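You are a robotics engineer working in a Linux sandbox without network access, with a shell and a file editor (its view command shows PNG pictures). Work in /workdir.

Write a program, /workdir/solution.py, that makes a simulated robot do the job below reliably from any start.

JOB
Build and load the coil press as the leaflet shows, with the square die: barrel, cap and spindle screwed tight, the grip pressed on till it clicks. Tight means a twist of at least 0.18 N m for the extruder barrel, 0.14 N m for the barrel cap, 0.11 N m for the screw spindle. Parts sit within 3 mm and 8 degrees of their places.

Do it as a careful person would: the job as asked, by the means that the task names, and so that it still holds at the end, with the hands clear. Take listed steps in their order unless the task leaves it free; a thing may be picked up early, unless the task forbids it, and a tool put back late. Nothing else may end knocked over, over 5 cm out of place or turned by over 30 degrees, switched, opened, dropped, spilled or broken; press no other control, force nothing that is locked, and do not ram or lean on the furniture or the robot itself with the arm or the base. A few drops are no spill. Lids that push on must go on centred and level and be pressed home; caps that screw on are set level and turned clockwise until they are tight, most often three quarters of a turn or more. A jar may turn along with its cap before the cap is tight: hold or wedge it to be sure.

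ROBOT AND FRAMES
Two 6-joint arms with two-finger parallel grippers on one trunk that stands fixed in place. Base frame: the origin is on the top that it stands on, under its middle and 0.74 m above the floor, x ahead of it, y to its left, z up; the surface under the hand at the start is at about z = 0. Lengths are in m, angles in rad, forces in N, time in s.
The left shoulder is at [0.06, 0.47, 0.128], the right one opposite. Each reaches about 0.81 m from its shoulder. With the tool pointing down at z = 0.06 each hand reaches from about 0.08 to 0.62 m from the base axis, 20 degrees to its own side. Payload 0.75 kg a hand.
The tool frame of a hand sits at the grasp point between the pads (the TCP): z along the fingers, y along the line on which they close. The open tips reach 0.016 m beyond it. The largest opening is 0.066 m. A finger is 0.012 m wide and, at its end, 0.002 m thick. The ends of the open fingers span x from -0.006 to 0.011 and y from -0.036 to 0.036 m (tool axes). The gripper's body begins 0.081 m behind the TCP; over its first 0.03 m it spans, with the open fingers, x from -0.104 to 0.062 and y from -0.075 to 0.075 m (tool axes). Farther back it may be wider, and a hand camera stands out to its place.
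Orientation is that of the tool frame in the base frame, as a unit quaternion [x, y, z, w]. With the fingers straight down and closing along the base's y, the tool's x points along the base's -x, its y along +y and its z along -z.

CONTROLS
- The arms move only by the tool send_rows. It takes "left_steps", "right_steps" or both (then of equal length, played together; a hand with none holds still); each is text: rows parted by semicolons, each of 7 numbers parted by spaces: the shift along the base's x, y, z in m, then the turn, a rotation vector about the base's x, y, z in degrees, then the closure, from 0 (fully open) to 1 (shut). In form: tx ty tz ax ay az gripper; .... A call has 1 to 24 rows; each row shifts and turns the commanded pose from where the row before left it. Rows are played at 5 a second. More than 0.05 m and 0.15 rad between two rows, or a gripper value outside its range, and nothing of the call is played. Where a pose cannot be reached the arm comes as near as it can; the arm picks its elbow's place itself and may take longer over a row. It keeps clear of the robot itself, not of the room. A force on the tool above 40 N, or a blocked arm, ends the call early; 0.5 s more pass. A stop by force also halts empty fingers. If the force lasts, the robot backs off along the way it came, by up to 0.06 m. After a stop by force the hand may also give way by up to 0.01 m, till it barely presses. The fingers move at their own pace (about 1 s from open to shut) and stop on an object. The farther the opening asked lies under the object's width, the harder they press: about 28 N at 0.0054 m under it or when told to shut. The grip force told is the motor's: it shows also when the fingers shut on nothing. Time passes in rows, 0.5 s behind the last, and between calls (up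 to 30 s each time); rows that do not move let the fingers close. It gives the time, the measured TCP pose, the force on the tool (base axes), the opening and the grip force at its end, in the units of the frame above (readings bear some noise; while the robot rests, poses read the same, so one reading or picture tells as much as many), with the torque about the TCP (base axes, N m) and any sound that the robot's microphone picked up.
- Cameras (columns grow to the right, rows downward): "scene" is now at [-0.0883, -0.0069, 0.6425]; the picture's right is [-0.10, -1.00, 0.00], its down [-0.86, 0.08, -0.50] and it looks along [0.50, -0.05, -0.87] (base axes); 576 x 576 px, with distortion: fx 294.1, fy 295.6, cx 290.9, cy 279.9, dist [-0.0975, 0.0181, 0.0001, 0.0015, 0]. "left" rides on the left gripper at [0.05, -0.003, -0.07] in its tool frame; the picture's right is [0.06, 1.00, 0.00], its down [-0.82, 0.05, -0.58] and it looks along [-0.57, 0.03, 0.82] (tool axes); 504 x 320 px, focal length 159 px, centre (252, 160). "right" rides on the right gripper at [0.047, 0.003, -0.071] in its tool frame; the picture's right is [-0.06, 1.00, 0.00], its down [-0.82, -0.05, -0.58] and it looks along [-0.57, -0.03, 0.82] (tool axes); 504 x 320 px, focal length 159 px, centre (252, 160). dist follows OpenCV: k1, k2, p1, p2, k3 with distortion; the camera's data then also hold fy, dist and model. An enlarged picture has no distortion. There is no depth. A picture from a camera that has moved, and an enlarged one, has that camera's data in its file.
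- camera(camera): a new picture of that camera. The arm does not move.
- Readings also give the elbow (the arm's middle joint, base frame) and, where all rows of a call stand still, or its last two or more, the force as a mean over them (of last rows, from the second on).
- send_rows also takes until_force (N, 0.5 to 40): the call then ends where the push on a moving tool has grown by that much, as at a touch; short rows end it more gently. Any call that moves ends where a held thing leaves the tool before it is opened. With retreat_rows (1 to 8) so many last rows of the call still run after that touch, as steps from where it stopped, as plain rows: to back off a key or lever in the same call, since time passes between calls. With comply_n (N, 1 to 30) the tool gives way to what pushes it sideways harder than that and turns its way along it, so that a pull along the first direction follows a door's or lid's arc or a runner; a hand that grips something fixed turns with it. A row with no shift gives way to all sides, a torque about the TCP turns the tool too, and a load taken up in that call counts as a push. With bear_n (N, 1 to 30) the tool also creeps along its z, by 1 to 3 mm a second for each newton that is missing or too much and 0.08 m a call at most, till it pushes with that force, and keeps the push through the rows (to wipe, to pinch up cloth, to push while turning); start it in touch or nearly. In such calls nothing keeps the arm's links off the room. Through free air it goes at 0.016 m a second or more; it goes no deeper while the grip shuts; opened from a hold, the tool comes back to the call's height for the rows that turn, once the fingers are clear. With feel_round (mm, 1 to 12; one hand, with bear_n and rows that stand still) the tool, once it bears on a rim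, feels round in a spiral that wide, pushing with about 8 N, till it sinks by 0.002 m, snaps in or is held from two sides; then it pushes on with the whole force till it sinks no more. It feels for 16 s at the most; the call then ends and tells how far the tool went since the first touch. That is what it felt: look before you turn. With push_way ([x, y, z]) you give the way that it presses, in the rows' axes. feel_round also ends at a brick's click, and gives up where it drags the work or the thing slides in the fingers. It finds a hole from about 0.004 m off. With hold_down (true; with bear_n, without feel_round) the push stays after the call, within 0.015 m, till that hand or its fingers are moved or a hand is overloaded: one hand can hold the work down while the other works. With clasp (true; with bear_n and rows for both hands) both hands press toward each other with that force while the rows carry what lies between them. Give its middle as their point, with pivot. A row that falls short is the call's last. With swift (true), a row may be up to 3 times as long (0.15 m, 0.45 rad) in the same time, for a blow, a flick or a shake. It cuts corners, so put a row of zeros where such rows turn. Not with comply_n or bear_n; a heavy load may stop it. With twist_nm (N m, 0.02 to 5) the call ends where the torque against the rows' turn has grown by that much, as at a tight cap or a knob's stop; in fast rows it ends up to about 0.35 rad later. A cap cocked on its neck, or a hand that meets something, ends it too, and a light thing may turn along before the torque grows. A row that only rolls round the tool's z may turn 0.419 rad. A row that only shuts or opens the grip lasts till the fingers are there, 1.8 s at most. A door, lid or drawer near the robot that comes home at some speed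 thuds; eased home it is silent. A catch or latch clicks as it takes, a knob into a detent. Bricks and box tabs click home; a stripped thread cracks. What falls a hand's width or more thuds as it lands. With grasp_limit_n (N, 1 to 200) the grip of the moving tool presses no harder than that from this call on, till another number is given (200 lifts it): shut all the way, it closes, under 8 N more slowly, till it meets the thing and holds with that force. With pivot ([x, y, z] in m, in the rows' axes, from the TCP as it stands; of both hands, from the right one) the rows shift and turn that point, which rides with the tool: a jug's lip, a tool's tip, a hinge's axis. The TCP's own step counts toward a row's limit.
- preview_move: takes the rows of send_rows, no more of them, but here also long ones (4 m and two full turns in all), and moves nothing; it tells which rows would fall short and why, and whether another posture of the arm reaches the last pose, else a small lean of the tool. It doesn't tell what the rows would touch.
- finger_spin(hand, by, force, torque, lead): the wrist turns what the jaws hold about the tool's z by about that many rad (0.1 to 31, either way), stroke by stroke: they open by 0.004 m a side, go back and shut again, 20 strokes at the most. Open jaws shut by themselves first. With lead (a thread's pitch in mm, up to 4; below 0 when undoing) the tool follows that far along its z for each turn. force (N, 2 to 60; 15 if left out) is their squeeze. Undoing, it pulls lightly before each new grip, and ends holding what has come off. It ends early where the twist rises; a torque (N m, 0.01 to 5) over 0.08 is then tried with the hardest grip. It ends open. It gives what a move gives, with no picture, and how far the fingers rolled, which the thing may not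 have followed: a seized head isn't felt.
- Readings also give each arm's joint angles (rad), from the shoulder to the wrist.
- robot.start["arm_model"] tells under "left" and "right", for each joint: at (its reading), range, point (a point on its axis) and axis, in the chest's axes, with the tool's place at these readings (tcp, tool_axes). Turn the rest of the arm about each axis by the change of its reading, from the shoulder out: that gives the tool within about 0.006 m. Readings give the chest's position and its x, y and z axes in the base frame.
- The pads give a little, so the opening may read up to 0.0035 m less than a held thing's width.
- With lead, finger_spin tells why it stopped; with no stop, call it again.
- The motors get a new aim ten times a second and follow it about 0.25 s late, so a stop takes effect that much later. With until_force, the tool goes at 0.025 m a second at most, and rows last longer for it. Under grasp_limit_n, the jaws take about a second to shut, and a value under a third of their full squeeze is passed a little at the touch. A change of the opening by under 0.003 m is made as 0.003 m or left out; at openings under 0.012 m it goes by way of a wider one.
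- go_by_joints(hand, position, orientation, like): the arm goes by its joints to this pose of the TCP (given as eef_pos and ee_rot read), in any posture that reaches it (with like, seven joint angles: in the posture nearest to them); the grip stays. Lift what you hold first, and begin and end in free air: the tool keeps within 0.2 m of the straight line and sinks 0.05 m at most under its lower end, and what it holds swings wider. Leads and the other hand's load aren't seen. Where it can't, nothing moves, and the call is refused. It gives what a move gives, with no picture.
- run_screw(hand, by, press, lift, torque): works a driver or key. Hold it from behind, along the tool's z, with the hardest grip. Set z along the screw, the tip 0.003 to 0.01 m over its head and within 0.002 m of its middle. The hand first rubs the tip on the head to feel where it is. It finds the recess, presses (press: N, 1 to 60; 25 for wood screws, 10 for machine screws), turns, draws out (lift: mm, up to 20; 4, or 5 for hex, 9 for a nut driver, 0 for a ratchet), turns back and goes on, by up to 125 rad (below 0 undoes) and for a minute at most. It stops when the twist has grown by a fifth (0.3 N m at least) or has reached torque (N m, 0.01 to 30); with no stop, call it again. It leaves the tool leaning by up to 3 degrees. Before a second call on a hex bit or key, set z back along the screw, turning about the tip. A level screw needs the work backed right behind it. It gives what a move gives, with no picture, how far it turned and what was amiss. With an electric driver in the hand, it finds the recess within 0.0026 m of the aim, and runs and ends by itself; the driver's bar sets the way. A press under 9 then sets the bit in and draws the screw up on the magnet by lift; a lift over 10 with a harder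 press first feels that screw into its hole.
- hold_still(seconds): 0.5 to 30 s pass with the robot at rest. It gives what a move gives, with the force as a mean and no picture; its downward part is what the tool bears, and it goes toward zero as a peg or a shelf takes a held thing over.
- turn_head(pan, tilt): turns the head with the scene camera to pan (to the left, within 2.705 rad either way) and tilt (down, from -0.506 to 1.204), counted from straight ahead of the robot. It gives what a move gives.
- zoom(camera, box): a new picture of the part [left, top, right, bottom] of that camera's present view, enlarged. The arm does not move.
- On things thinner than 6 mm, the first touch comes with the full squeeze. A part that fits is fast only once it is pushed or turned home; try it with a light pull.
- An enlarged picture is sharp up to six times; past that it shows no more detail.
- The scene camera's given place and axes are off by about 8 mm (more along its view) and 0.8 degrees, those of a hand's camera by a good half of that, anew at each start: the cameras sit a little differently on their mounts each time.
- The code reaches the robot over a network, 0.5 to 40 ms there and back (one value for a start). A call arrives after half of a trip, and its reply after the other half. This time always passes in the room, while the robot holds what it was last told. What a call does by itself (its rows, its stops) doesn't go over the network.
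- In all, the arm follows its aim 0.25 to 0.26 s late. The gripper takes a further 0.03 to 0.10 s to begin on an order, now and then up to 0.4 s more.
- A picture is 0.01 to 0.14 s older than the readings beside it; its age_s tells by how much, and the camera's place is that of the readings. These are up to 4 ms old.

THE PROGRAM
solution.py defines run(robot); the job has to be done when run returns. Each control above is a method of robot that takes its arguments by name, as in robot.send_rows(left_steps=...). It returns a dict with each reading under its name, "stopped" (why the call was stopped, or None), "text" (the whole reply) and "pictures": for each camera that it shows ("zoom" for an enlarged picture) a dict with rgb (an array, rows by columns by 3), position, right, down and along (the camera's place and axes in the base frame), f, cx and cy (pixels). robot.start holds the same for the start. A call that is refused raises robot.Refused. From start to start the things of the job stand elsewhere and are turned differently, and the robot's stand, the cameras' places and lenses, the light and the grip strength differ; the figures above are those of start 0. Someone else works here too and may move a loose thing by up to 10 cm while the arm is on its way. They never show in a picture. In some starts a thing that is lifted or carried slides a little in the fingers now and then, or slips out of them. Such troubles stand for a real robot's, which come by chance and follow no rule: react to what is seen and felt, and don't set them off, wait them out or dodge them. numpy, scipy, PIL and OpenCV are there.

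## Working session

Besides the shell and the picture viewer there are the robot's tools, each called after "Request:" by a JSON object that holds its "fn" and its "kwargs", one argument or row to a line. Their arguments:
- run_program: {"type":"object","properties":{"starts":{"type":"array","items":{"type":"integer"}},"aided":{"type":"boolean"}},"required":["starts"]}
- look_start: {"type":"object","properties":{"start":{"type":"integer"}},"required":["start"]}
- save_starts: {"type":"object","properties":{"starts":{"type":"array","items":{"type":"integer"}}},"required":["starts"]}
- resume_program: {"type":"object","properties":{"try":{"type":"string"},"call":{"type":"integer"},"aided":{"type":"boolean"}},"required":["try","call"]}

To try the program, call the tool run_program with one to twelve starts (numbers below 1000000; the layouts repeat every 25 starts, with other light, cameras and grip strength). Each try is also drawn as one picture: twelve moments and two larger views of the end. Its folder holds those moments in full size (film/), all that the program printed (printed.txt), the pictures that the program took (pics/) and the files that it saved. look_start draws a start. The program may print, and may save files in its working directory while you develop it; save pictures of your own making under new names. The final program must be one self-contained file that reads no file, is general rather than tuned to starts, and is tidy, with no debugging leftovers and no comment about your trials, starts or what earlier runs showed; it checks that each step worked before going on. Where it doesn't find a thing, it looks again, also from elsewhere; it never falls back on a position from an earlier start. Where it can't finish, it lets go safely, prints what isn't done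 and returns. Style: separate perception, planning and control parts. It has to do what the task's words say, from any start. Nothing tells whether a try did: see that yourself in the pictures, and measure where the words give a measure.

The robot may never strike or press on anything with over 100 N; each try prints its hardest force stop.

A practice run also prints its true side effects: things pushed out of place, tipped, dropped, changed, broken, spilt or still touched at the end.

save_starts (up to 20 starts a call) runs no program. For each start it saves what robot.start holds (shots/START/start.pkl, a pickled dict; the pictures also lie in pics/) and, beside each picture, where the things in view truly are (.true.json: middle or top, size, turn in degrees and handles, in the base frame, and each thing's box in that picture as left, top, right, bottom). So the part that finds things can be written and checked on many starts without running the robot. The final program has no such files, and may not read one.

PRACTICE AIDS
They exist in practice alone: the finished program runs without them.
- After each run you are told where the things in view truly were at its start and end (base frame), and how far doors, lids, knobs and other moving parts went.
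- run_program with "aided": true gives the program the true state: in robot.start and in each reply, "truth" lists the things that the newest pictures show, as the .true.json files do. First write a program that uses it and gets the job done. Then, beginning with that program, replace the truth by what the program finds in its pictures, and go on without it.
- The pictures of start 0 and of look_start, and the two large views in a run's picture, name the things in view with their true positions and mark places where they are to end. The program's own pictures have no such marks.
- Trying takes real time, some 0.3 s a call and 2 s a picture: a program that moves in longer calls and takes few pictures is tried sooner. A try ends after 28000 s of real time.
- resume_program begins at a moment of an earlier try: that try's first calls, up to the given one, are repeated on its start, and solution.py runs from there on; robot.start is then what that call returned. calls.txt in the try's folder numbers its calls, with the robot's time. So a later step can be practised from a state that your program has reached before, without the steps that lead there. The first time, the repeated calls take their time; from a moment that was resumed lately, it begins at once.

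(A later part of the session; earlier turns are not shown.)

```bash
cd /workdir; cat src/p3_planning.py
```

```text
# ======================================================================================
# Planning
# ======================================================================================

JOINTS = [0, 1, 3, 4, 5, 6]     # the readings list a third joint that these arms lack
HOVER = 0.04                    # height from which the hand comes down on a thing


class Chain:
    """Kinematics of one arm: waist, shoulder, elbow and a spherical wrist."""

    def __init__(self, start, hand):
        model = start["arm_model"][hand]
        points = np.array(model["point"]) + start["chest position"]
        at = np.array(model["at"])[JOINTS]
        self.limits = np.array(model["range"])[JOINTS]
        self.sense = np.sign(model["axis"][0][2])
        self.shoulder = points[1]
        upper = points[3] - points[1]
        self.upper, self.fore = norm(upper), norm(points[5] - points[3])
        self.hand = norm(np.add(model["tcp"], start["chest position"]) - points[5])
        self.crook = np.arctan2(upper @ heading(self.sense * at[0]), upper[2]) - at[1]

    def links(self, q):
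        """The elbow's place, the wrist's place and the tool's pose."""
        waist = rot_z(self.sense * q[0])
        elbow = self.shoulder + waist @ rot_y(q[1] + self.crook)[:, 2] * self.upper
        forearm = waist @ rot_y(q[1] + q[2])
        wrist = elbow + forearm[:, 2] * self.fore
        R = forearm @ rot_z(self.sense * q[3]) @ rot_y(q[4]) @ rot_z(self.sense * q[5])
        return elbow, wrist, Pose(R, wrist + R[:, 2] * self.hand)

    def forward(self, q):
        return self.links(q)[2]

    def jacobian(self, q, point):
        """How a point of the tool frame shifts, and the tool turns, with each joint."""
        tool = self.forward(q)
        moved = [self.forward(q + nudge) for nudge in 1e-5 * np.eye(6)]
        return np.array([np.r_[pose(point) - tool(point), rotvec(pose.R @ tool.R.T)]
                         for pose in moved]).T / 1e-5

    def stretch(self, pose):
        """How much of its full length the arm needs for a pose."""
        return norm(pose.at(-self.hand) - self.shoulder) / (self.upper + self.fore)

    def inverse(self, pose):
        """Joint angles for a pose, or as near to it as the arm stretches."""
        wrist = pose.at(-self.hand) - self.shoulder
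        azimuth, out, span = np.arctan2(wrist[1], wrist[0]), norm(wrist[:2]), norm(wrist)
        cosine = (self.upper ** 2 + span ** 2 - self.fore ** 2) / (2 * self.upper * span)
        upper = np.arctan2(out, wrist[2]) - np.arccos(np.clip(cosine, -1, 1))
        fore = np.arctan2(out - self.upper * np.sin(upper), wrist[2] - self.upper * np.cos(upper))
        rest = (rot_z(azimuth) @ rot_y(fore)).T @ pose.R
        return np.array([self.sense * azimuth, upper - self.crook, fore - upper + self.crook,
                         self.sense * np.arctan2(rest[1, 2], rest[0, 2]),
                         np.arccos(np.clip(rest[2, 2], -1, 1)),
                         self.sense * np.arctan2(rest[2, 1], -rest[2, 0])])

    def strain(self, pose):
        """How awkward a pose is: 0 is easy, infinity is out of range or singular."""
        q, stretch = self.inverse(pose), self.stretch(pose)
        room = np.minimum(q - self.limits[:, 0], self.limits[:, 1] - q).min()
        if not 0.3 < stretch < 0.975 or room < 0.17 or q[4] < 0.2:
            return np.inf
        return (12 * max(stretch - 0.87, 0) + 1.5 * max(0.6 - q[4], 0) + max(0.5 - room, 0)
                + 0.1 * abs(q[3]) + 0.05 * abs(q[5]))

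    def facing(self, point, lean=0.0, roll=0.0, swing=0.0):
        """A tool pose: pointing down, leant outward (or swung aside from that), rolled."""
        out = point - self.shoulder
        R = rot_z(np.arctan2(out[1], out[0]) + swing) @ rot_y(np.pi - lean) @ rot_z(roll)
        return Pose(R, point)


def hand_spheres(opening, load=()):
    """The gripper, and the points of what it holds, as rows of x, y, z, radius."""
    body = [(x, y, z) for x in np.linspace(-0.104, 0.062, 8) for y in np.linspace(-0.075, 0.075, 7)
            for z in (-0.081, -0.111) if x > -0.06 or abs(y) < 0.04]
    fingers = np.hstack([finger_points(opening, 1), finger_points(opening, -1)]).reshape(-1, 3)
    points = np.vstack([fingers, np.reshape(load, (-1, 3))])
    bulges = [(0.05, 0, -0.07, 0.017), (-0.075, 0, -0.125, 0.035), (0, 0, -0.135, 0.05),
              (0, 0, -0.17, 0.045)]
    return np.vstack([np.column_stack([points, np.zeros(len(points))]),
                      np.column_stack([body, np.full(len(body), 0.003)]), bulges])


def arm_spheres(chain, q, hand):
    elbow, wrist, tool = chain.links(q)
    return np.vstack([np.column_stack([tool(hand[:, :3]), hand[:, 3]]),
                      np.linspace([*wrist, 0.045], [*elbow, 0.068], 9),
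                      np.linspace([*elbow, 0.068], [*chain.shoulder, 0.068], 7)[1:-2]])


class World:
    """Where everything stands, as far as it is known."""

    def __init__(self):
        self.places = {}        # pose of each loose or built-in part, and of the fixtures
        self.built = []

    def press(self):
        """The shape of the press's top parts as built so far, in the stand's frame."""
        layers = [STAND, *self.built]
        drawn = [part for part in layers if part is STAND or part.twist][-2:]
        return stacked([(part.shape, part.seat) for part in drawn],
                       [(part.shape, part.seat) for part in layers if part not in drawn])

    def move_press(self, stand):
        self.places[STAND] = stand
        self.places.update({part: stand.shifted(part.seat * Z) for part in self.built})

    def clearance(self, spheres, ignore=(), table=True):
        """The least gap, up to 0.1, between the spheres and any thing not ignored."""
        points, radii = spheres[:, :3], spheres[:, 3]
        gap = min(float((points[:, 2] - radii).min()), 0.1) if table else 0.1
        for thing, pose in self.places.items():
            if thing not in ignore:
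                local = pose.inv(points)
                low, high = thing.shape.bounds
                near = np.maximum(low - local, local - high).max(1) - radii < gap
                if near.any():
                    gap = min(gap, float((thing.shape.distance(local[near]) - radii[near]).min()))
        return gap


def joint_span(a, b):
    return float((np.abs(b - a) * [2.2, 2.2, 1.6, 1, 1, 0.8]).max())


def grasp(part, azimuth, lean, side=1):
    """A tool pose in a part's frame, leaning from its axis; the ring is taken by its wall."""
    height = part.hold + 0.005 * abs(np.sin(lean)) + 0.004 * np.cos(lean)
    wall = side * 0.02515 * Y * (part is RING)
    return Pose(rot_z(azimuth) @ rot_y(np.pi - lean), height * Z) @ Pose(p=wall - PINCH)


def grasps(part, pose):
    """Ways to take a part from above: its pose, with x turned downhill, and a grasp of that."""
    leans = np.radians([-65, -50, -35, -20, 0, 15, 24, 32, 40, 48, 56, 66, 78, 90])
    for end in ends(part, pose):
        if end.axis[2] < 0.9:
            end = end @ Pose(rot_z(np.arctan2(-end.R[2, 1], -end.R[2, 0])))
        for azimuth, lean, side in product(around(24), leans, (1, -1)[:1 + (part is RING)]):
            way = grasp(part, azimuth, lean, side)
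            tool = end @ way
            if tool.axis[2] < -0.55 and abs(tool.R[2, 1]) < 0.4:
                yield end, way


def bearing(tool):
    """The azimuth that a tool faces, square to the line on which its fingers close."""
    return float(np.arctan2(-tool.R[0, 1], tool.R[1, 1]))


def approach_width(part):
    return min(part.width + 0.02, FULL_OPENING)


@dataclass
class Carry:
    """A way to bring a part from one pose to another in one grasp."""
    cost: float
    source: Pose
    grasp: Pose
    target: Pose


class Planner:
    """Finds postures, routes and grasps for one arm that keep clear of the world."""

    def __init__(self, world, arm):
        self.world, self.arm, self.chain = world, arm, arm.chain
        self.hand = arm.spheres()
        self.settings = {}

    def gap(self, q, hand=None, ignore=()):
        spheres = arm_spheres(self.chain, q, self.hand if hand is None else hand)
        return self.world.clearance(spheres, ignore)

    def route(self, goal, margin=0.025):
        """Joint postures that lead to the goal posture, raising the arm where need be."""
        start = self.arm.q
        ends = [(q, min(self.gap(q), margin) - 0.003) for q in (start, goal)]

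        def clear(a, b):
            return all(self.gap(q) >= min(margin, *(gap + 0.06 * joint_span(q, end)
                                                    for end, gap in ends))
                       for q in np.linspace(a, b, 2 + int(joint_span(a, b) / 0.05)))

        def raised(q, by):
            return np.clip(q + by * np.array([0, -1, 0.2, 0, 0.5, 0]), *self.chain.limits.T)

        lifts = sorted(product((0, 0.12, 0.25, 0.45, 0.7), repeat=2), key=sum)
        detours = [[raised(start, a), raised(goal, b)] for a, b in lifts]
        chance = np.random.default_rng(0)
        for a, b in lifts[3:] * 3:
            via = raised((start + goal) / 2, 0.4) + chance.normal(0, 0.3, 6) * [1, 1, 1, 0, 0, 0]
            detours.append([raised(start, a), via, raised(goal, b)])
        for detour in detours:
            corners = [start, *detour, goal]
            if all(clear(a, b) for a, b in zip(corners, corners[1:])):
                return corners[1:]
        raise Trouble(f"the {self.arm.hand} arm has no free way")

    def viewpoints(self, point, distances=(0.085, 0.13, 0.2)):
        """Tool poses from which the hand's camera sees a point well, the easiest first."""
        found = []
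        for distance, lean, roll, swing in product(distances, (0, 0.3, 0.6, 0.9),
                                                   np.arange(-3, 4) * 0.85, (0, -0.7, 0.7)):
            tool = self.chain.facing(point, lean, roll, swing) @ Pose(p=(-0.015, 0, -distance))
            askew = angle_between(point - tool(self.arm.mount.p), -Z)
            cost = self.chain.strain(tool) + 0.6 * max(askew - 0.4, 0) + 0.2 * lean + 3 * distance
            if ((lean or not swing) and cost < np.inf and askew < 1.05
                    and self.gap(self.chain.inverse(tool)) > 0.03):
                found.append((cost, tool))
        return [tool for _, tool in sorted(found, key=lambda entry: entry[0])]

    def overviews(self, point):
        """Tool poses from which the hand's camera looks nearly straight down on a point."""
        found, inward = [], unit((self.chain.shoulder - point) * [1, 1, 0])
        for slant, lean, roll, swing in product((0.1, 0.2, 0.3), (0, 0.3, 0.6, 0.9, 1.1),
                                                np.arange(-6, 7) * 0.45, (0, -0.6, 0.6)):
            R = self.chain.facing(point, lean, roll, swing).R
            tool = Pose(R, point + 0.1 * (Z + slant * inward) - R @ self.arm.mount.p)
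            view = self.arm.outlook(tool)
            off_centre = np.abs(2 * view.project(point) / view.size - 1).max()
            cost = self.chain.strain(tool) + 3 * slant + 0.5 * off_centre
            if cost < np.inf and off_centre < 0.7 and self.gap(self.chain.inverse(tool)) > 0.015:
                if self.arm.mask(view, tool).shows(view.project([point]))[0]:
                    found.append((cost, tool))
        return [tool for _, tool in sorted(found, key=lambda entry: entry[0])]

    def vantages(self, tool, shape, pose, level):
        """Poses near a tool pose that show a shape past the load, above all from a level up."""
        aside, found = tool.R[:, 1], []
        for side, back, up in product((0, 0.035, -0.035, 0.065, -0.065), (0, 0.03, 0.06, -0.03),
                                      (0.02, 0.045)):
            near = tool.shifted(side * aside - back * np.cross(aside, Z) + up * Z)
            if self.chain.strain(near) < np.inf and self.gap(self.chain.inverse(near)) > 0.008:
                view = self.arm.mask(self.arm.outlook(near), near)
                points, pixels, _ = edges_in_picture(view, shape, pose, 3)
                shown = view.shows(pixels)
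                worth = shown.mean() + np.mean([0, *shown[points[:, 2] > level]])
                found.append((5 * norm(near.p - tool.p) - worth, near))
        return [near for _, near in sorted(found, key=lambda entry: entry[0])]

    def has_room(self, part, tool, margin=0.002):
        """Whether the hand can come straight down to a part at this tool pose, and shut."""
        hand = np.vstack([hand_spheres(approach_width(part)), hand_spheres(part.width)[:16]])
        return all(self.chain.strain(tool.shifted(up * Z)) < np.inf
                   and self.gap(self.chain.inverse(tool.shifted(up * Z)), hand, [part]) > margin
                   for up in (0, 0.02, HOVER))

    def setting(self, part, way, targets, turn=0.0):
        """The cost and pose of the easiest target for a part in this grasp, to be turned there."""
        def cost(target):
            tool = target @ way
            key = (turn, *np.round(np.r_[200 * tool.p, 20 * tool.R[:, :2].ravel()]))
            if key not in self.settings:
                tools = [tool.turned(rot_z(-angle), target.p) for angle in {0, turn / 2, turn}]
                strain = max(map(self.chain.strain, tools))
                fits = strain < np.inf and all(self.has_room(part, pose.shifted(0.004 * Z))
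                                               for pose in tools)
                self.settings[key] = strain + 0.3 * angle_between(tool.axis, -Z) if fits else np.inf
            return self.settings[key]

        return min(((cost(target), target) for target in targets), key=lambda pair: pair[0])

    def carry(self, part, source, targets, turn=0.0):
        """The easiest way to take a part to one of the targets(grasp); its cost may be infinite."""
        picks = []
        for end, way in grasps(part, source):
            tool = end @ way
            picks.append((self.chain.strain(tool) + 1.5 * abs(tool.R[2, 1])
                          + 0.4 * angle_between(tool.axis, -Z) + 0.5 * max(way.R[2, 0], 0),
                          end, way))
        best = Carry(np.inf, source, None, None)
        for cost, end, way in sorted(picks, key=lambda pick: pick[0]):
            if cost + 0.2 >= best.cost:
                break
            setting, target = self.setting(part, way, targets(way), turn)
            if cost + 1.5 * setting < best.cost and self.has_room(part, end @ way):
                best = Carry(cost + 1.5 * setting, end, way, target)
        return best

    def upright(self, point, way):
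        """Upright poses at a point that turn a grasp of the part to various bearings."""
        ahead = bearing(self.chain.facing(point))
        return [Pose(rot_z(ahead + swing - bearing(way)), point)
                for swing in np.radians([0, 18, -18, 34, -34, 50, -50, 70, -70, 150, -150])]

    def entries(self, part, way):
        """The poses in which a part in this grasp can begin to enter the press."""
        stand = self.world.places[STAND]
        if part is DIE:
            return [Pose(rot_z(yaw), stand.at(part.entry)) for yaw in around(4, stand.yaw)]
        return self.upright(stand.at(part.entry), way)

    def delivery(self, part, source):
        """The easiest way to take a part straight to the press."""
        return self.carry(part, source, lambda way: self.entries(part, way), first_turn(part))

    def stroke(self, part, pose):
        """Lean, first bearing and angle of a long and easy stroke for screwing a part."""
        ahead, found = bearing(self.chain.facing(pose.p)), []
        for lean, half, swing in product(np.radians([15, 24, 32, 40, 48, 56]),
                                         (0.75, 0.6, 0.45, 0.3), (0, 0.3, -0.3)):
            tools = [Pose(p=pose.p) @ grasp(part, ahead + swing + k * half, lean)
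                     for k in (1, 0.5, 0, -0.5, -1)]
            cost = max(map(self.chain.strain, tools)) - 1.5 * half + 0.2 * lean
            found.append((cost, tools, (lean, ahead + swing + half, 2 * half)))
        for cost, tools, stroke in sorted(found, key=lambda entry: entry[0]):
            if cost < np.inf and all(self.has_room(part, tool) for tool in tools):
                return stroke
        raise Trouble(f"the hand has no room to turn the {part.name}")


def first_turn(part):
    """How far a part is turned in the grasp that brought it, so that its thread takes."""
    return 1.0 if part.twist else 0.0


def free_spots(world, part, arms):
    """Places of the board with room for a part, the one that the arms reach best first."""
    board, found = world.places[BOARD], []
    radius = max(part.shape.bounds[1][0], part.height / 2)
    for x, y in product(np.arange(-0.3, 0.301, 0.02), np.arange(-0.11, 0.111, 0.02)):
        spot = board([x, y, BOARD.height])
        room = world.clearance(np.array([[*spot + 0.02 * Z, 0]]), [part, BOARD], False) - radius
        if room > 0.012 and abs(y) + radius < 0.135:
            reach = max(norm(spot - arm.chain.shoulder) for arm in arms)
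            found.append((reach - 1.5 * min(room, 0.045), spot))
    spots = []
    for _, spot in sorted(found, key=lambda entry: entry[0]):
        if all(norm(spot - other) > 0.035 for other in spots):
            spots.append(spot)
    return spots[:10]


def ferrying(world, part, arm, builder):
    """The easiest way for an arm to lay a part where the builder can take it to the press."""
    mover, taker = Planner(world, arm), Planner(world, builder)
    spots = free_spots(world, part, [arm, builder])
    level = Pose(rot_y(np.pi / 2), (-part.height / 2, 0, part.shape.bounds[1][0]))
    choices = [[Pose(p=spot)] for spot in spots if part.stands]
    choices += [[Pose(rot_z(yaw), spot) @ level for yaw in around(12)]
                for spot in spots if part.lies]
    best = Carry(np.inf, None, None, None)
    for count, rests in enumerate(choices):
        if best.cost < 2.2 + 0.4 * count:
            break
        for rest in rests:
            def targets(way):
                return mover.upright(rest.p, way) if rest.axis[2] > 0.9 else [rest]

            if arm.part:
                cost, target = mover.setting(part, arm.held.inv, targets(arm.held.inv))
                carry = Carry(1.5 * cost, None, arm.held.inv, target)
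            else:
                carry = mover.carry(part, world.places[part], targets)
            if carry.cost + 0.5 < best.cost:
                carry.cost += taker.delivery(part, rest).cost
                best = min(best, carry, key=lambda c: c.cost)
    return best
```

```bash
cd /workdir; cat src/p4_control.py src/p5_job.py src/p6_build.py
```

```text
# ======================================================================================
# Control
# ======================================================================================

FULL_OPENING = 0.066
DROOP = np.array([0, -20.5, -6, 0, 0, 0]) / 1000        # mean of command minus reading
PLAY = np.array([2.2, 16, 7.6, 2.4, 2.8, 3.3]) / 1000   # half of each joint's dead band
STIFFNESS = np.array([43, 265, 227, 78, 37, 10.4])      # N m per rad


class Link:
    """Passes calls to the robot and keeps the newest readings."""

    def __init__(self, robot):
        self.robot, self.now = robot, robot.start

    def __call__(self, control, **arguments):
        reply = getattr(self.robot, control)(**arguments)
        if "left_eef_pos" in reply:
            self.now = reply
        return reply


class Arm:
    """One arm with its camera. Its poses are corrected for the joints' zero errors."""

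    def __init__(self, link, hand):
        self.link, self.hand = link, hand
        self.chain = Chain(link.now, hand)
        self.offsets = np.zeros(6)      # true joint angles minus their readings
        self.slack = np.zeros(6)        # where each command stands in its dead band
        self.closure = 0.0
        self.parked = False
        self.lens = link.now["pictures"][hand]
        self.mount = self.read_pose.inv @ camera_pose(self.lens)
        self.part, self.held = None, None       # what it holds, and where in the tool frame

    def read(self, name):
        return self.link.now[f"{self.hand}_{name}"]

    @property
    def read_pose(self):
        return Pose(Rotation.from_quat(self.read("ee_rot")).as_matrix(), self.read("eef_pos"))

    @property
    def q(self):
        return self.chain.inverse(self.read_pose) + self.offsets

    @property
    def pose(self):
        return self.chain.forward(self.q)

    @property
    def opening(self):
        return self.read("opening")

    def spheres(self):
        load = self.held(self.part.shape.hull) if self.part else ()
        return hand_spheres(self.opening, load)

    def carrying(self, target, tool):
        """The tool pose nearest to a given one that puts the load's foot and axis on a target."""
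        load = tool @ self.held
        R = turn_onto(load.axis, target.axis)
        if self.part is DIE:
            R = rot_z(wrap(target.yaw - Pose(R @ load.R).yaw, np.pi / 2)) @ R
        return tool.turned(R, load.p).shifted(target.p - load.p)

    def send(self, steps, **options):
        """Play rows of shift and turn; returns why they were stopped, if they were."""
        for first in range(0, len(steps), 24):
            rows = [" ".join(f"{v:.6f}" for v in (*step[:3], *np.degrees(step[3:]), self.closure))
                    for step in steps[first:first + 24]]
            reply = self.link("send_rows", **{f"{self.hand}_steps": ";".join(rows)}, **options)
            if reply["stopped"]:
                self.relax()
                return reply["stopped"]
        return None

    def relax(self):
        """Note that the robot has put the command onto the measured pose."""
        self.slack = np.clip(-DROOP, -PLAY, PLAY)

    def follow(self, path, force=None, rest=1, **options):
        """Go through joint postures, one a row, taking up the dead bands on the way.

        With a force, the tool is taken to be in touch, and bears on the work that hard.
        """
        start = last = self.q
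        aims, slack = [start + self.slack], np.clip(self.slack, -PLAY, PLAY)
        for q in path:
            moving = np.abs(q - last) > 0.25 * np.sqrt(PLAY * 0.002)
            slack = np.where(moving, np.sign(q - last) * PLAY, slack)
            last = np.where(moving, q, last)
            bend = 0 if force is None else force @ self.chain.jacobian(q, PINCH)[:3] / STIFFNESS
            aims.append(last + slack + bend)
        poses = [self.chain.forward(aim - self.offsets + DROOP) for aim in aims]
        steps = []
        for a, b in zip(poses, poses[1:]):
            step = np.r_[b.p - a.p, rotvec(b.R @ a.R.T)]
            count = 1 + int(max(norm(step[:3]) / 0.048, norm(step[3:]) / 0.145))
            steps += [step / count] * count
        stopped = self.send(steps + [np.zeros(6)] * rest, **options)
        if not stopped:
            self.slack = aims[-1] - self.q
        if not stopped and force is None:
            moved = (np.abs(self.q - start) > 0.004) & (np.abs(slack) == PLAY)
            self.slack = np.where(moved, slack, np.clip(self.slack, -PLAY, PLAY))
        return stopped

    def line(self, goal, step=0.012, **options):
        """Go straight to a pose, by about step a row."""
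        start = self.pose
        span = max(norm(goal.p - start.p), 0.15 * norm(rotvec(goal.R @ start.R.T)))
        count = 1 + int(span / step)
        path = [self.chain.inverse(start.toward(goal, (i + 1) / count)) for i in range(count)]
        return self.follow(path, **options)

    def swing(self, start, centre, angle, sink=0.0, step=0.1, **options):
        """Turn from a pose about the vertical through a point, sinking by so much."""
        shares = np.linspace(0, 1, 2 + int(abs(angle) / step))[1:]
        poses = [start.turned(rot_z(s * angle), centre).shifted(-s * sink * Z) for s in shares]
        return self.follow([self.chain.inverse(pose) for pose in poses], **options)

    def settle(self, goal, point=PINCH, aside=0.0005, height=0.0015, tilt=0.02):
        """Correct until a point of the tool frame is in its place within these tolerances.

        Joints that would have to cross their dead band first are spared where others will do.
        """
        weights, stalled = 1 / np.array([aside, aside, height, tilt, tilt, tilt]), []
        for _ in range(9):
            q, pose = self.q, self.pose
            miss = weights * np.r_[goal(point) - pose(point), rotvec(goal.R @ pose.R.T)]
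            slopes = weights[:, None] * self.chain.jacobian(q, point)

            def correction(free):
                used = slopes * free
                damping = np.diag(0.02 * (slopes ** 2).sum(0))
                step = np.linalg.solve(used.T @ used + damping, used.T @ miss)
                doubt = 0.12 * (np.abs(np.sign(step) * PLAY - self.slack) + np.abs(step) + PLAY / 4)
                return norm(np.r_[slopes @ step - miss, (slopes * doubt * free).ravel()]), step

            _, step = min(map(correction, product((0, 1), repeat=6)), key=lambda c: c[0])
            if norm(miss) < 1 or not step.any() or self.follow([q + step]):
                break
            if norm(slopes @ (self.q - q)) > 0.25 * norm(slopes @ step):
                stalled = []
            elif np.abs(sum(stalled := [*stalled, step])).max() > 0.012:    # something is in the way
                self.slack = self.slack + sum(stalled)
                break

    def travel(self, postures):
        """Go by the joints through some postures, easing in and out."""
        corners = np.array([self.q, *postures])
        marks = np.r_[0, np.cumsum([joint_span(a, b) + 1e-9 for a, b in zip(corners, corners[1:])])]
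        share = np.linspace(0, 1, 3 + int(marks[-1] / 0.08))[1:]
        along = marks[-1] * (share - 0.12 * np.sin(2 * np.pi * share))
        return self.follow(np.column_stack([np.interp(along, marks, q) for q in corners.T]))

    def open(self, width=FULL_OPENING):
        gripping = self.closure == 1
        self.closure = float(np.clip(1 - width / FULL_OPENING, 0, 1))
        self.send([np.zeros(6)])
        if gripping:
            self.relax()
        self.part = self.held = None

    def shut(self, squeeze):
        self.closure = 1.0
        self.send([np.zeros(6)], grasp_limit_n=squeeze)

    def outlook(self, tool):
        """The geometry of the hand's whole view at a tool pose."""
        return View(self.lens, tool @ self.mount)

    def mask(self, view, tool, load=True):
        """Hide the fingers in a view, and what they hold."""
        for side in (1, -1):
            view.hide(tool(finger_points(self.opening, side)), 2)
        for z0, z1, _, outer in self.part.shape.tubes if load and self.part else ():
            view.hide((tool @ self.held)([outer * heading(a) + z * Z
                                          for a in around(16) for z in (z0, z1)]))
        return view

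    def look(self, points=None, margin=0.0, load=True):
        """A new view from the hand, enlarged on some points."""
        view = take_view(self.link, self.hand, self.outlook(self.pose), points, margin)
        return self.mask(view, self.pose, load)


def take_view(link, camera, whole, points, margin):
    """A new picture of a camera whose whole view is given, enlarged to show some points."""
    share, centre = 1.0, whole.size / 2
    if points is not None:
        pixels = whole.project(points)
        extent = np.ptp(pixels, axis=0) + 2 * margin / max(whole.pixel_size(points.mean(0)), 1e-4)
        share = np.clip((extent / whole.size).max(), 1 / 5.5, 1)
        centre = (pixels.min(0) + pixels.max(0)) / 2
    half = whole.size * share / 2
    centre = np.clip(centre, half, whole.size - half)
    box = [float(v) for v in (*(centre - half), *(centre + half))]
    return View(link("zoom", camera=camera, box=box)["pictures"]["zoom"], whole.pose)


# ======================================================================================
# Handling
# ======================================================================================

FOUND = 0.42        # least score of a sighting from a hand that is trusted


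def leaning(pose, by, about, count=4):
    """The pose, and the pose tipped to several sides about a point."""
    return [pose] + [pose.turned(rot(by * heading(a)), about) for a in around(count)]


def matched(part, pose, seen):
    """A pose of a round part, moved onto a sighting of it without turning it about its axis."""
    seen = max(ends(part, seen), key=lambda end: end.axis @ pose.axis)
    axis = Z if seen.axis[2] > 0.994 else seen.axis
    middle = part.middle(pose)
    pose = pose.turned(turn_onto(pose.axis, axis), middle).shifted(part.middle(seen) - middle)
    if part is DIE:
        pose = pose @ Pose(rot_z(wrap((pose.inv @ seen).yaw, np.pi / 2)))
    return pose


def distinct(chain, tools, count):
    """The first few of some tool poses that differ clearly from each other."""
    chosen = []
    for tool in tools:
        if len(chosen) < count and all(
                joint_span(chain.inverse(tool), chain.inverse(other)) > 0.5 for other in chosen):
            chosen.append(tool)
    return chosen


class Workshop:
    """Finds, takes and lays down things with either arm, and keeps track of them."""

    def __init__(self, robot):
        self.link = Link(robot)
        self.world = World()
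        self.scene = View(robot.start["pictures"]["scene"])
        self.arms = [Arm(self.link, "left"), Arm(self.link, "right")]

    def planner(self, arm):
        return Planner(self.world, arm)

    def travel(self, arm, tool):
        if stopped := arm.travel(self.planner(arm).route(arm.chain.inverse(tool))):
            raise Trouble(stopped)

    def park(self, arm):
        if not arm.parked:
            side = np.sign(arm.chain.shoulder[1])
            self.travel(arm, arm.chain.facing(arm.chain.shoulder + [0.24, 0.12 * side, 0.15]))
            arm.parked = True

    def go(self, arm, tool):
        """Bring the tool to a pose through free air, with the other arm out of the way."""
        self.park(self.arms[arm is self.arms[0]])
        arm.parked = False
        self.travel(arm, tool)

    def view_table(self, low, high):
        """The table between two corners as the scene camera sees it, with the arms aside."""
        for arm in self.arms:
            self.park(arm)
        xs, ys = (np.linspace(a, b, 2 + int((b - a) / 0.41)) for a, b in zip(low, high))
        tiles = [np.array([(x, y, 0) for x in xs[i:i + 2] for y in ys[j:j + 2]])
                 for i in range(len(xs) - 1) for j in range(len(ys) - 1)]
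        return overhead([take_view(self.link, "scene", self.scene, tile, 0.012) for tile in tiles],
                        low, high)

    def sight(self, arm, part, guesses, radius, shape=None, **spreads):
        """Look for a part, or another shape in its frame, near some guessed poses."""
        colour = None if shape else part.colour
        shape = shape or part.shape
        outline = shape.hull[:32 * len(shape.tubes)]
        view = arm.look(np.vstack([guess(outline) for guess in guesses]), radius + 0.005,
                        arm.part is not part)
        return locate(view, shape, colour, guesses, radius, **spreads)

    def calibrate(self, arm):
        """Find the arm's joint zero errors from several views of the stand; returns its pose."""
        stand = self.world.places[STAND]
        choices = self.planner(arm).viewpoints(stand.at(0.06), (0.08, 0.13, 0.2))
        taken, sightings = [], []
        while choices and len(taken) < 12 and len(sightings) < 7:
            tool = choices[0] if not taken else max(choices, key=lambda tool: min(
                joint_span(arm.chain.inverse(tool), q) for q in taken) - arm.chain.strain(tool)
                - 5 * norm(tool.p - stand.at(0.06)))
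            choices.remove(tool)
            taken.append(arm.chain.inverse(tool))
            self.go(arm, tool)
            doubt = (0.07, 0.035, 0.02)[min(len(sightings), 2)]
            seen = self.sight(arm, STAND, leaning(stand, 1.5 * doubt, stand.at(0.06)), doubt,
                              self.world.press() if self.world.built else None)
            if seen.edges > 0.55:
                sightings.append((arm.q - arm.offsets, arm.pose.inv @ seen.pose))
                arm.offsets, stand, misfit = fit_offsets(arm.chain, sightings,
                                                         self.world.places[STAND])
        print(arm.hand, len(taken), len(sightings), np.degrees(arm.offsets).round(1), stand.p.round(4), round(misfit, 2))
        return stand

    def find(self, arm, part):
        """Look at a loose part from close by, and from elsewhere if need be."""
        middle = part.middle(self.world.places[part])
        arm.open()
        for tool in distinct(arm.chain, self.planner(arm).viewpoints(middle), 2):
            self.go(arm, tool)
            seen = self.sight(arm, part, attitudes(part, middle), 0.035)
            if seen.score > FOUND:
                pose = max(ends(part, seen.pose), key=lambda end: end.axis[2])
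                self.world.places[part] = pose = matched(part, pose, pose)
                if part is RING and pose.p[2] > BOARD.height + 0.004:
                    self.world.places.setdefault(RAILS, Pose(self.world.places[BOARD].R, pose.p))
                return
        del self.world.places[part]
        raise Trouble(f"the {part.name} is not where it was seen")

    def pick(self, arm, part, carry):
        arm.open(approach_width(part))
        self.go(arm, (carry.source @ carry.grasp).shifted(HOVER * Z))
        seen = self.sight(arm, part, [carry.source], 0.01, part.shape)
        source = matched(part, carry.source, seen.pose)
        if seen.edges < 0.45 or angle_between(source.axis, carry.source.axis) > 0.3:
            raise Trouble(f"the {part.name} has moved")
        tool = source @ carry.grasp
        arm.line(tool.shifted(0.003 * Z))
        arm.settle(tool, aside=0.0015, height=0.001 if part is RING else 0.0015, tilt=0.03)
        arm.shut(part.squeeze)
        if not -0.004 < arm.opening - part.width < 0.1 * part.width:
            self.let_go(arm, part)
            raise Trouble(f"the fingers missed the {part.name}")
        arm.part, arm.held = part, arm.pose.inv @ source
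        del self.world.places[part]
        arm.line(tool.shifted(HOVER * Z))
        self.check_load(arm)

    def check_load(self, arm):
        """Measure how the part sits in the fingers now: it may have slid or slipped out."""
        part, pose = arm.part, arm.pose @ arm.held
        if arm.opening < part.width - 0.0045 and part is not SPINDLE or arm.opening < 0.002:
            arm.open()
            raise Trouble(f"the {part.name} slipped out of the fingers")
        seen = self.sight(arm, part, [pose], 0.004, part.shape)
        if seen.edges < 0.6:
            pivoted = [pose.turned(rot(angle * arm.pose.R[:, 1]), arm.pose(PINCH))
                       for angle in np.arange(-0.75, 0.76, 0.15)]
            seen = max(seen, self.sight(arm, part, pivoted, 0.015, part.shape), key=lambda s: s.score)
        if seen.edges > 0.45:
            arm.held = arm.pose.inv @ seen.pose @ Pose(rot_z(
                0 if part is DIE else (seen.pose.inv @ pose).yaw))

    def let_go(self, arm, part):
        """Open the fingers and draw the hand up, clear of the part."""
        arm.open(min(part.width + 0.014, FULL_OPENING))
        arm.line(arm.pose.shifted(0.035 * Z - 0.01 * arm.pose.axis))

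    def lay_down(self, arm, carry):
        part, tool = arm.part, carry.target @ carry.grasp
        self.go(arm, tool.shifted(HOVER * Z))
        self.check_load(arm)
        if arm.chain.strain(level := arm.carrying(carry.target, tool)) < np.inf:
            tool = level
        sunk = (tool @ arm.held)(part.shape.hull)[:, 2].min() - BOARD.height
        arm.line(tool.shifted((0.006 - sunk) * Z))
        arm.line(tool.shifted((-0.002 - sunk) * Z), 0.002)
        self.world.places[part] = arm.pose @ arm.held
        self.let_go(arm, part)

    def pass_on(self, builder, part):
        """Take a loose part with the builder's hand, or else lay it where that can be done."""
        source = self.world.places[part]
        arms = sorted(self.arms, key=lambda arm: norm(arm.chain.shoulder - source.p))
        if self.planner(builder).delivery(part, source).cost < 2.4:
            arms.sort(key=lambda arm: arm is not builder)
        for arm in arms:
            if not self.planner(arm).viewpoints(source.p):
                continue
            self.find(arm, part)
            if arm is builder:
                carry = self.planner(arm).delivery(part, self.world.places[part])
                if carry.cost < 3:
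                    return self.pick(arm, part, carry)
            carry = ferrying(self.world, part, arm, builder)
            if carry.cost < np.inf:
                self.pick(arm, part, carry)
                return self.lay_down(arm, carry)
        raise Trouble(f"no hand can take the {part.name} as it lies")

    def fetch(self, builder, part):
        for _ in range(4):
            if builder.part is part:
                return
            self.pass_on(builder, part)


# ======================================================================================
# The job
# ======================================================================================

class Job:
    """Builds the press on its stand, one part after the other."""

    def __init__(self, shop, arm):
        self.shop, self.world, self.arm = shop, shop.world, arm

    @property
    def stand(self):
        return self.world.places[STAND]

    def find_press(self, tool, level):
        """Measure the press afresh at a level over its foot, from near a tool pose."""
        shape, stand = self.world.press(), self.stand
        vantages = self.shop.planner(self.arm).vantages(tool, shape, stand,
                                                        stand.at(level - 0.012)[2])
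        for radius, vantage in zip((0.008, 0.03), vantages[::3]):
            self.shop.go(self.arm, vantage)
            seen = self.shop.sight(self.arm, STAND, [stand], radius, shape, tilt_sd=0.005)
            if seen.edges > 0.45:
                return self.world.move_press(Pose(stand.R, seen.pose.at(level) - level * Z))
        raise Trouble("the press is not where it stood")

    def line_up(self, part):
        """Hold the part just over the press; returns the tool pose at which it enters."""
        arm, planner = self.arm, self.shop.planner(self.arm)
        way = arm.held.inv
        cost, target = planner.setting(part, way, planner.entries(part, way), first_turn(part))
        if cost == np.inf:
            raise Trouble(f"the {part.name} sits awry in the fingers")
        self.find_press(target @ way, part.entry)
        target = Pose(target.R, self.stand.at(part.entry))
        self.shop.go(arm, (target @ way).shifted(0.02 * Z))
        self.shop.check_load(arm)
        return arm.carrying(target, target @ way)

    def approach(self, tool):
        self.arm.line(tool, 0.006)
        self.arm.settle(tool, self.arm.held.p, 0.0007, 0.0025)

    def depth(self, part):
        """How far the held part's foot is below where it enters."""
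        return float(self.stand.at(part.entry)[2] - (self.arm.pose @ self.arm.held).p[2])

    def inspect(self, part, heights, yaw=0.0):
        """See a part on the press, at or near one of some heights; returns a sighting."""
        screens = [(other.shape, other.seat - heights[0]) for other in [STAND, *self.world.built]]
        guesses = [Pose(rot_z(yaw), self.stand.at(height)) for height in heights]
        return self.shop.sight(self.arm, part, guesses, 0, stacked([(part.shape, 0)], screens),
                               place_sd=0.004)

    def drop_in(self, part):
        tool = self.line_up(part)
        self.approach(tool.shifted(0.005 * Z))
        self.arm.line(tool.shifted(-0.006 * Z), 0.002)
        print('depth', self.depth(part))
        self.shop.let_go(self.arm, part)

    def start_thread(self, part):
        arm = self.arm
        tool = self.line_up(part)
        self.approach(tool.shifted(0.007 * Z))
        arm.line(tool.shifted(-0.008 * Z), 0.002, force=-2 * Z)
        print('depth', self.depth(part), arm.link.now['stopped'], arm.read('wrist_force'))
        arm.swing(tool.shifted(-(self.depth(part) + 0.002) * Z), self.stand.p, -first_turn(part),
                  force=-3 * Z)
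        print('depth', self.depth(part), arm.link.now['stopped'], arm.read('wrist_force'))
```

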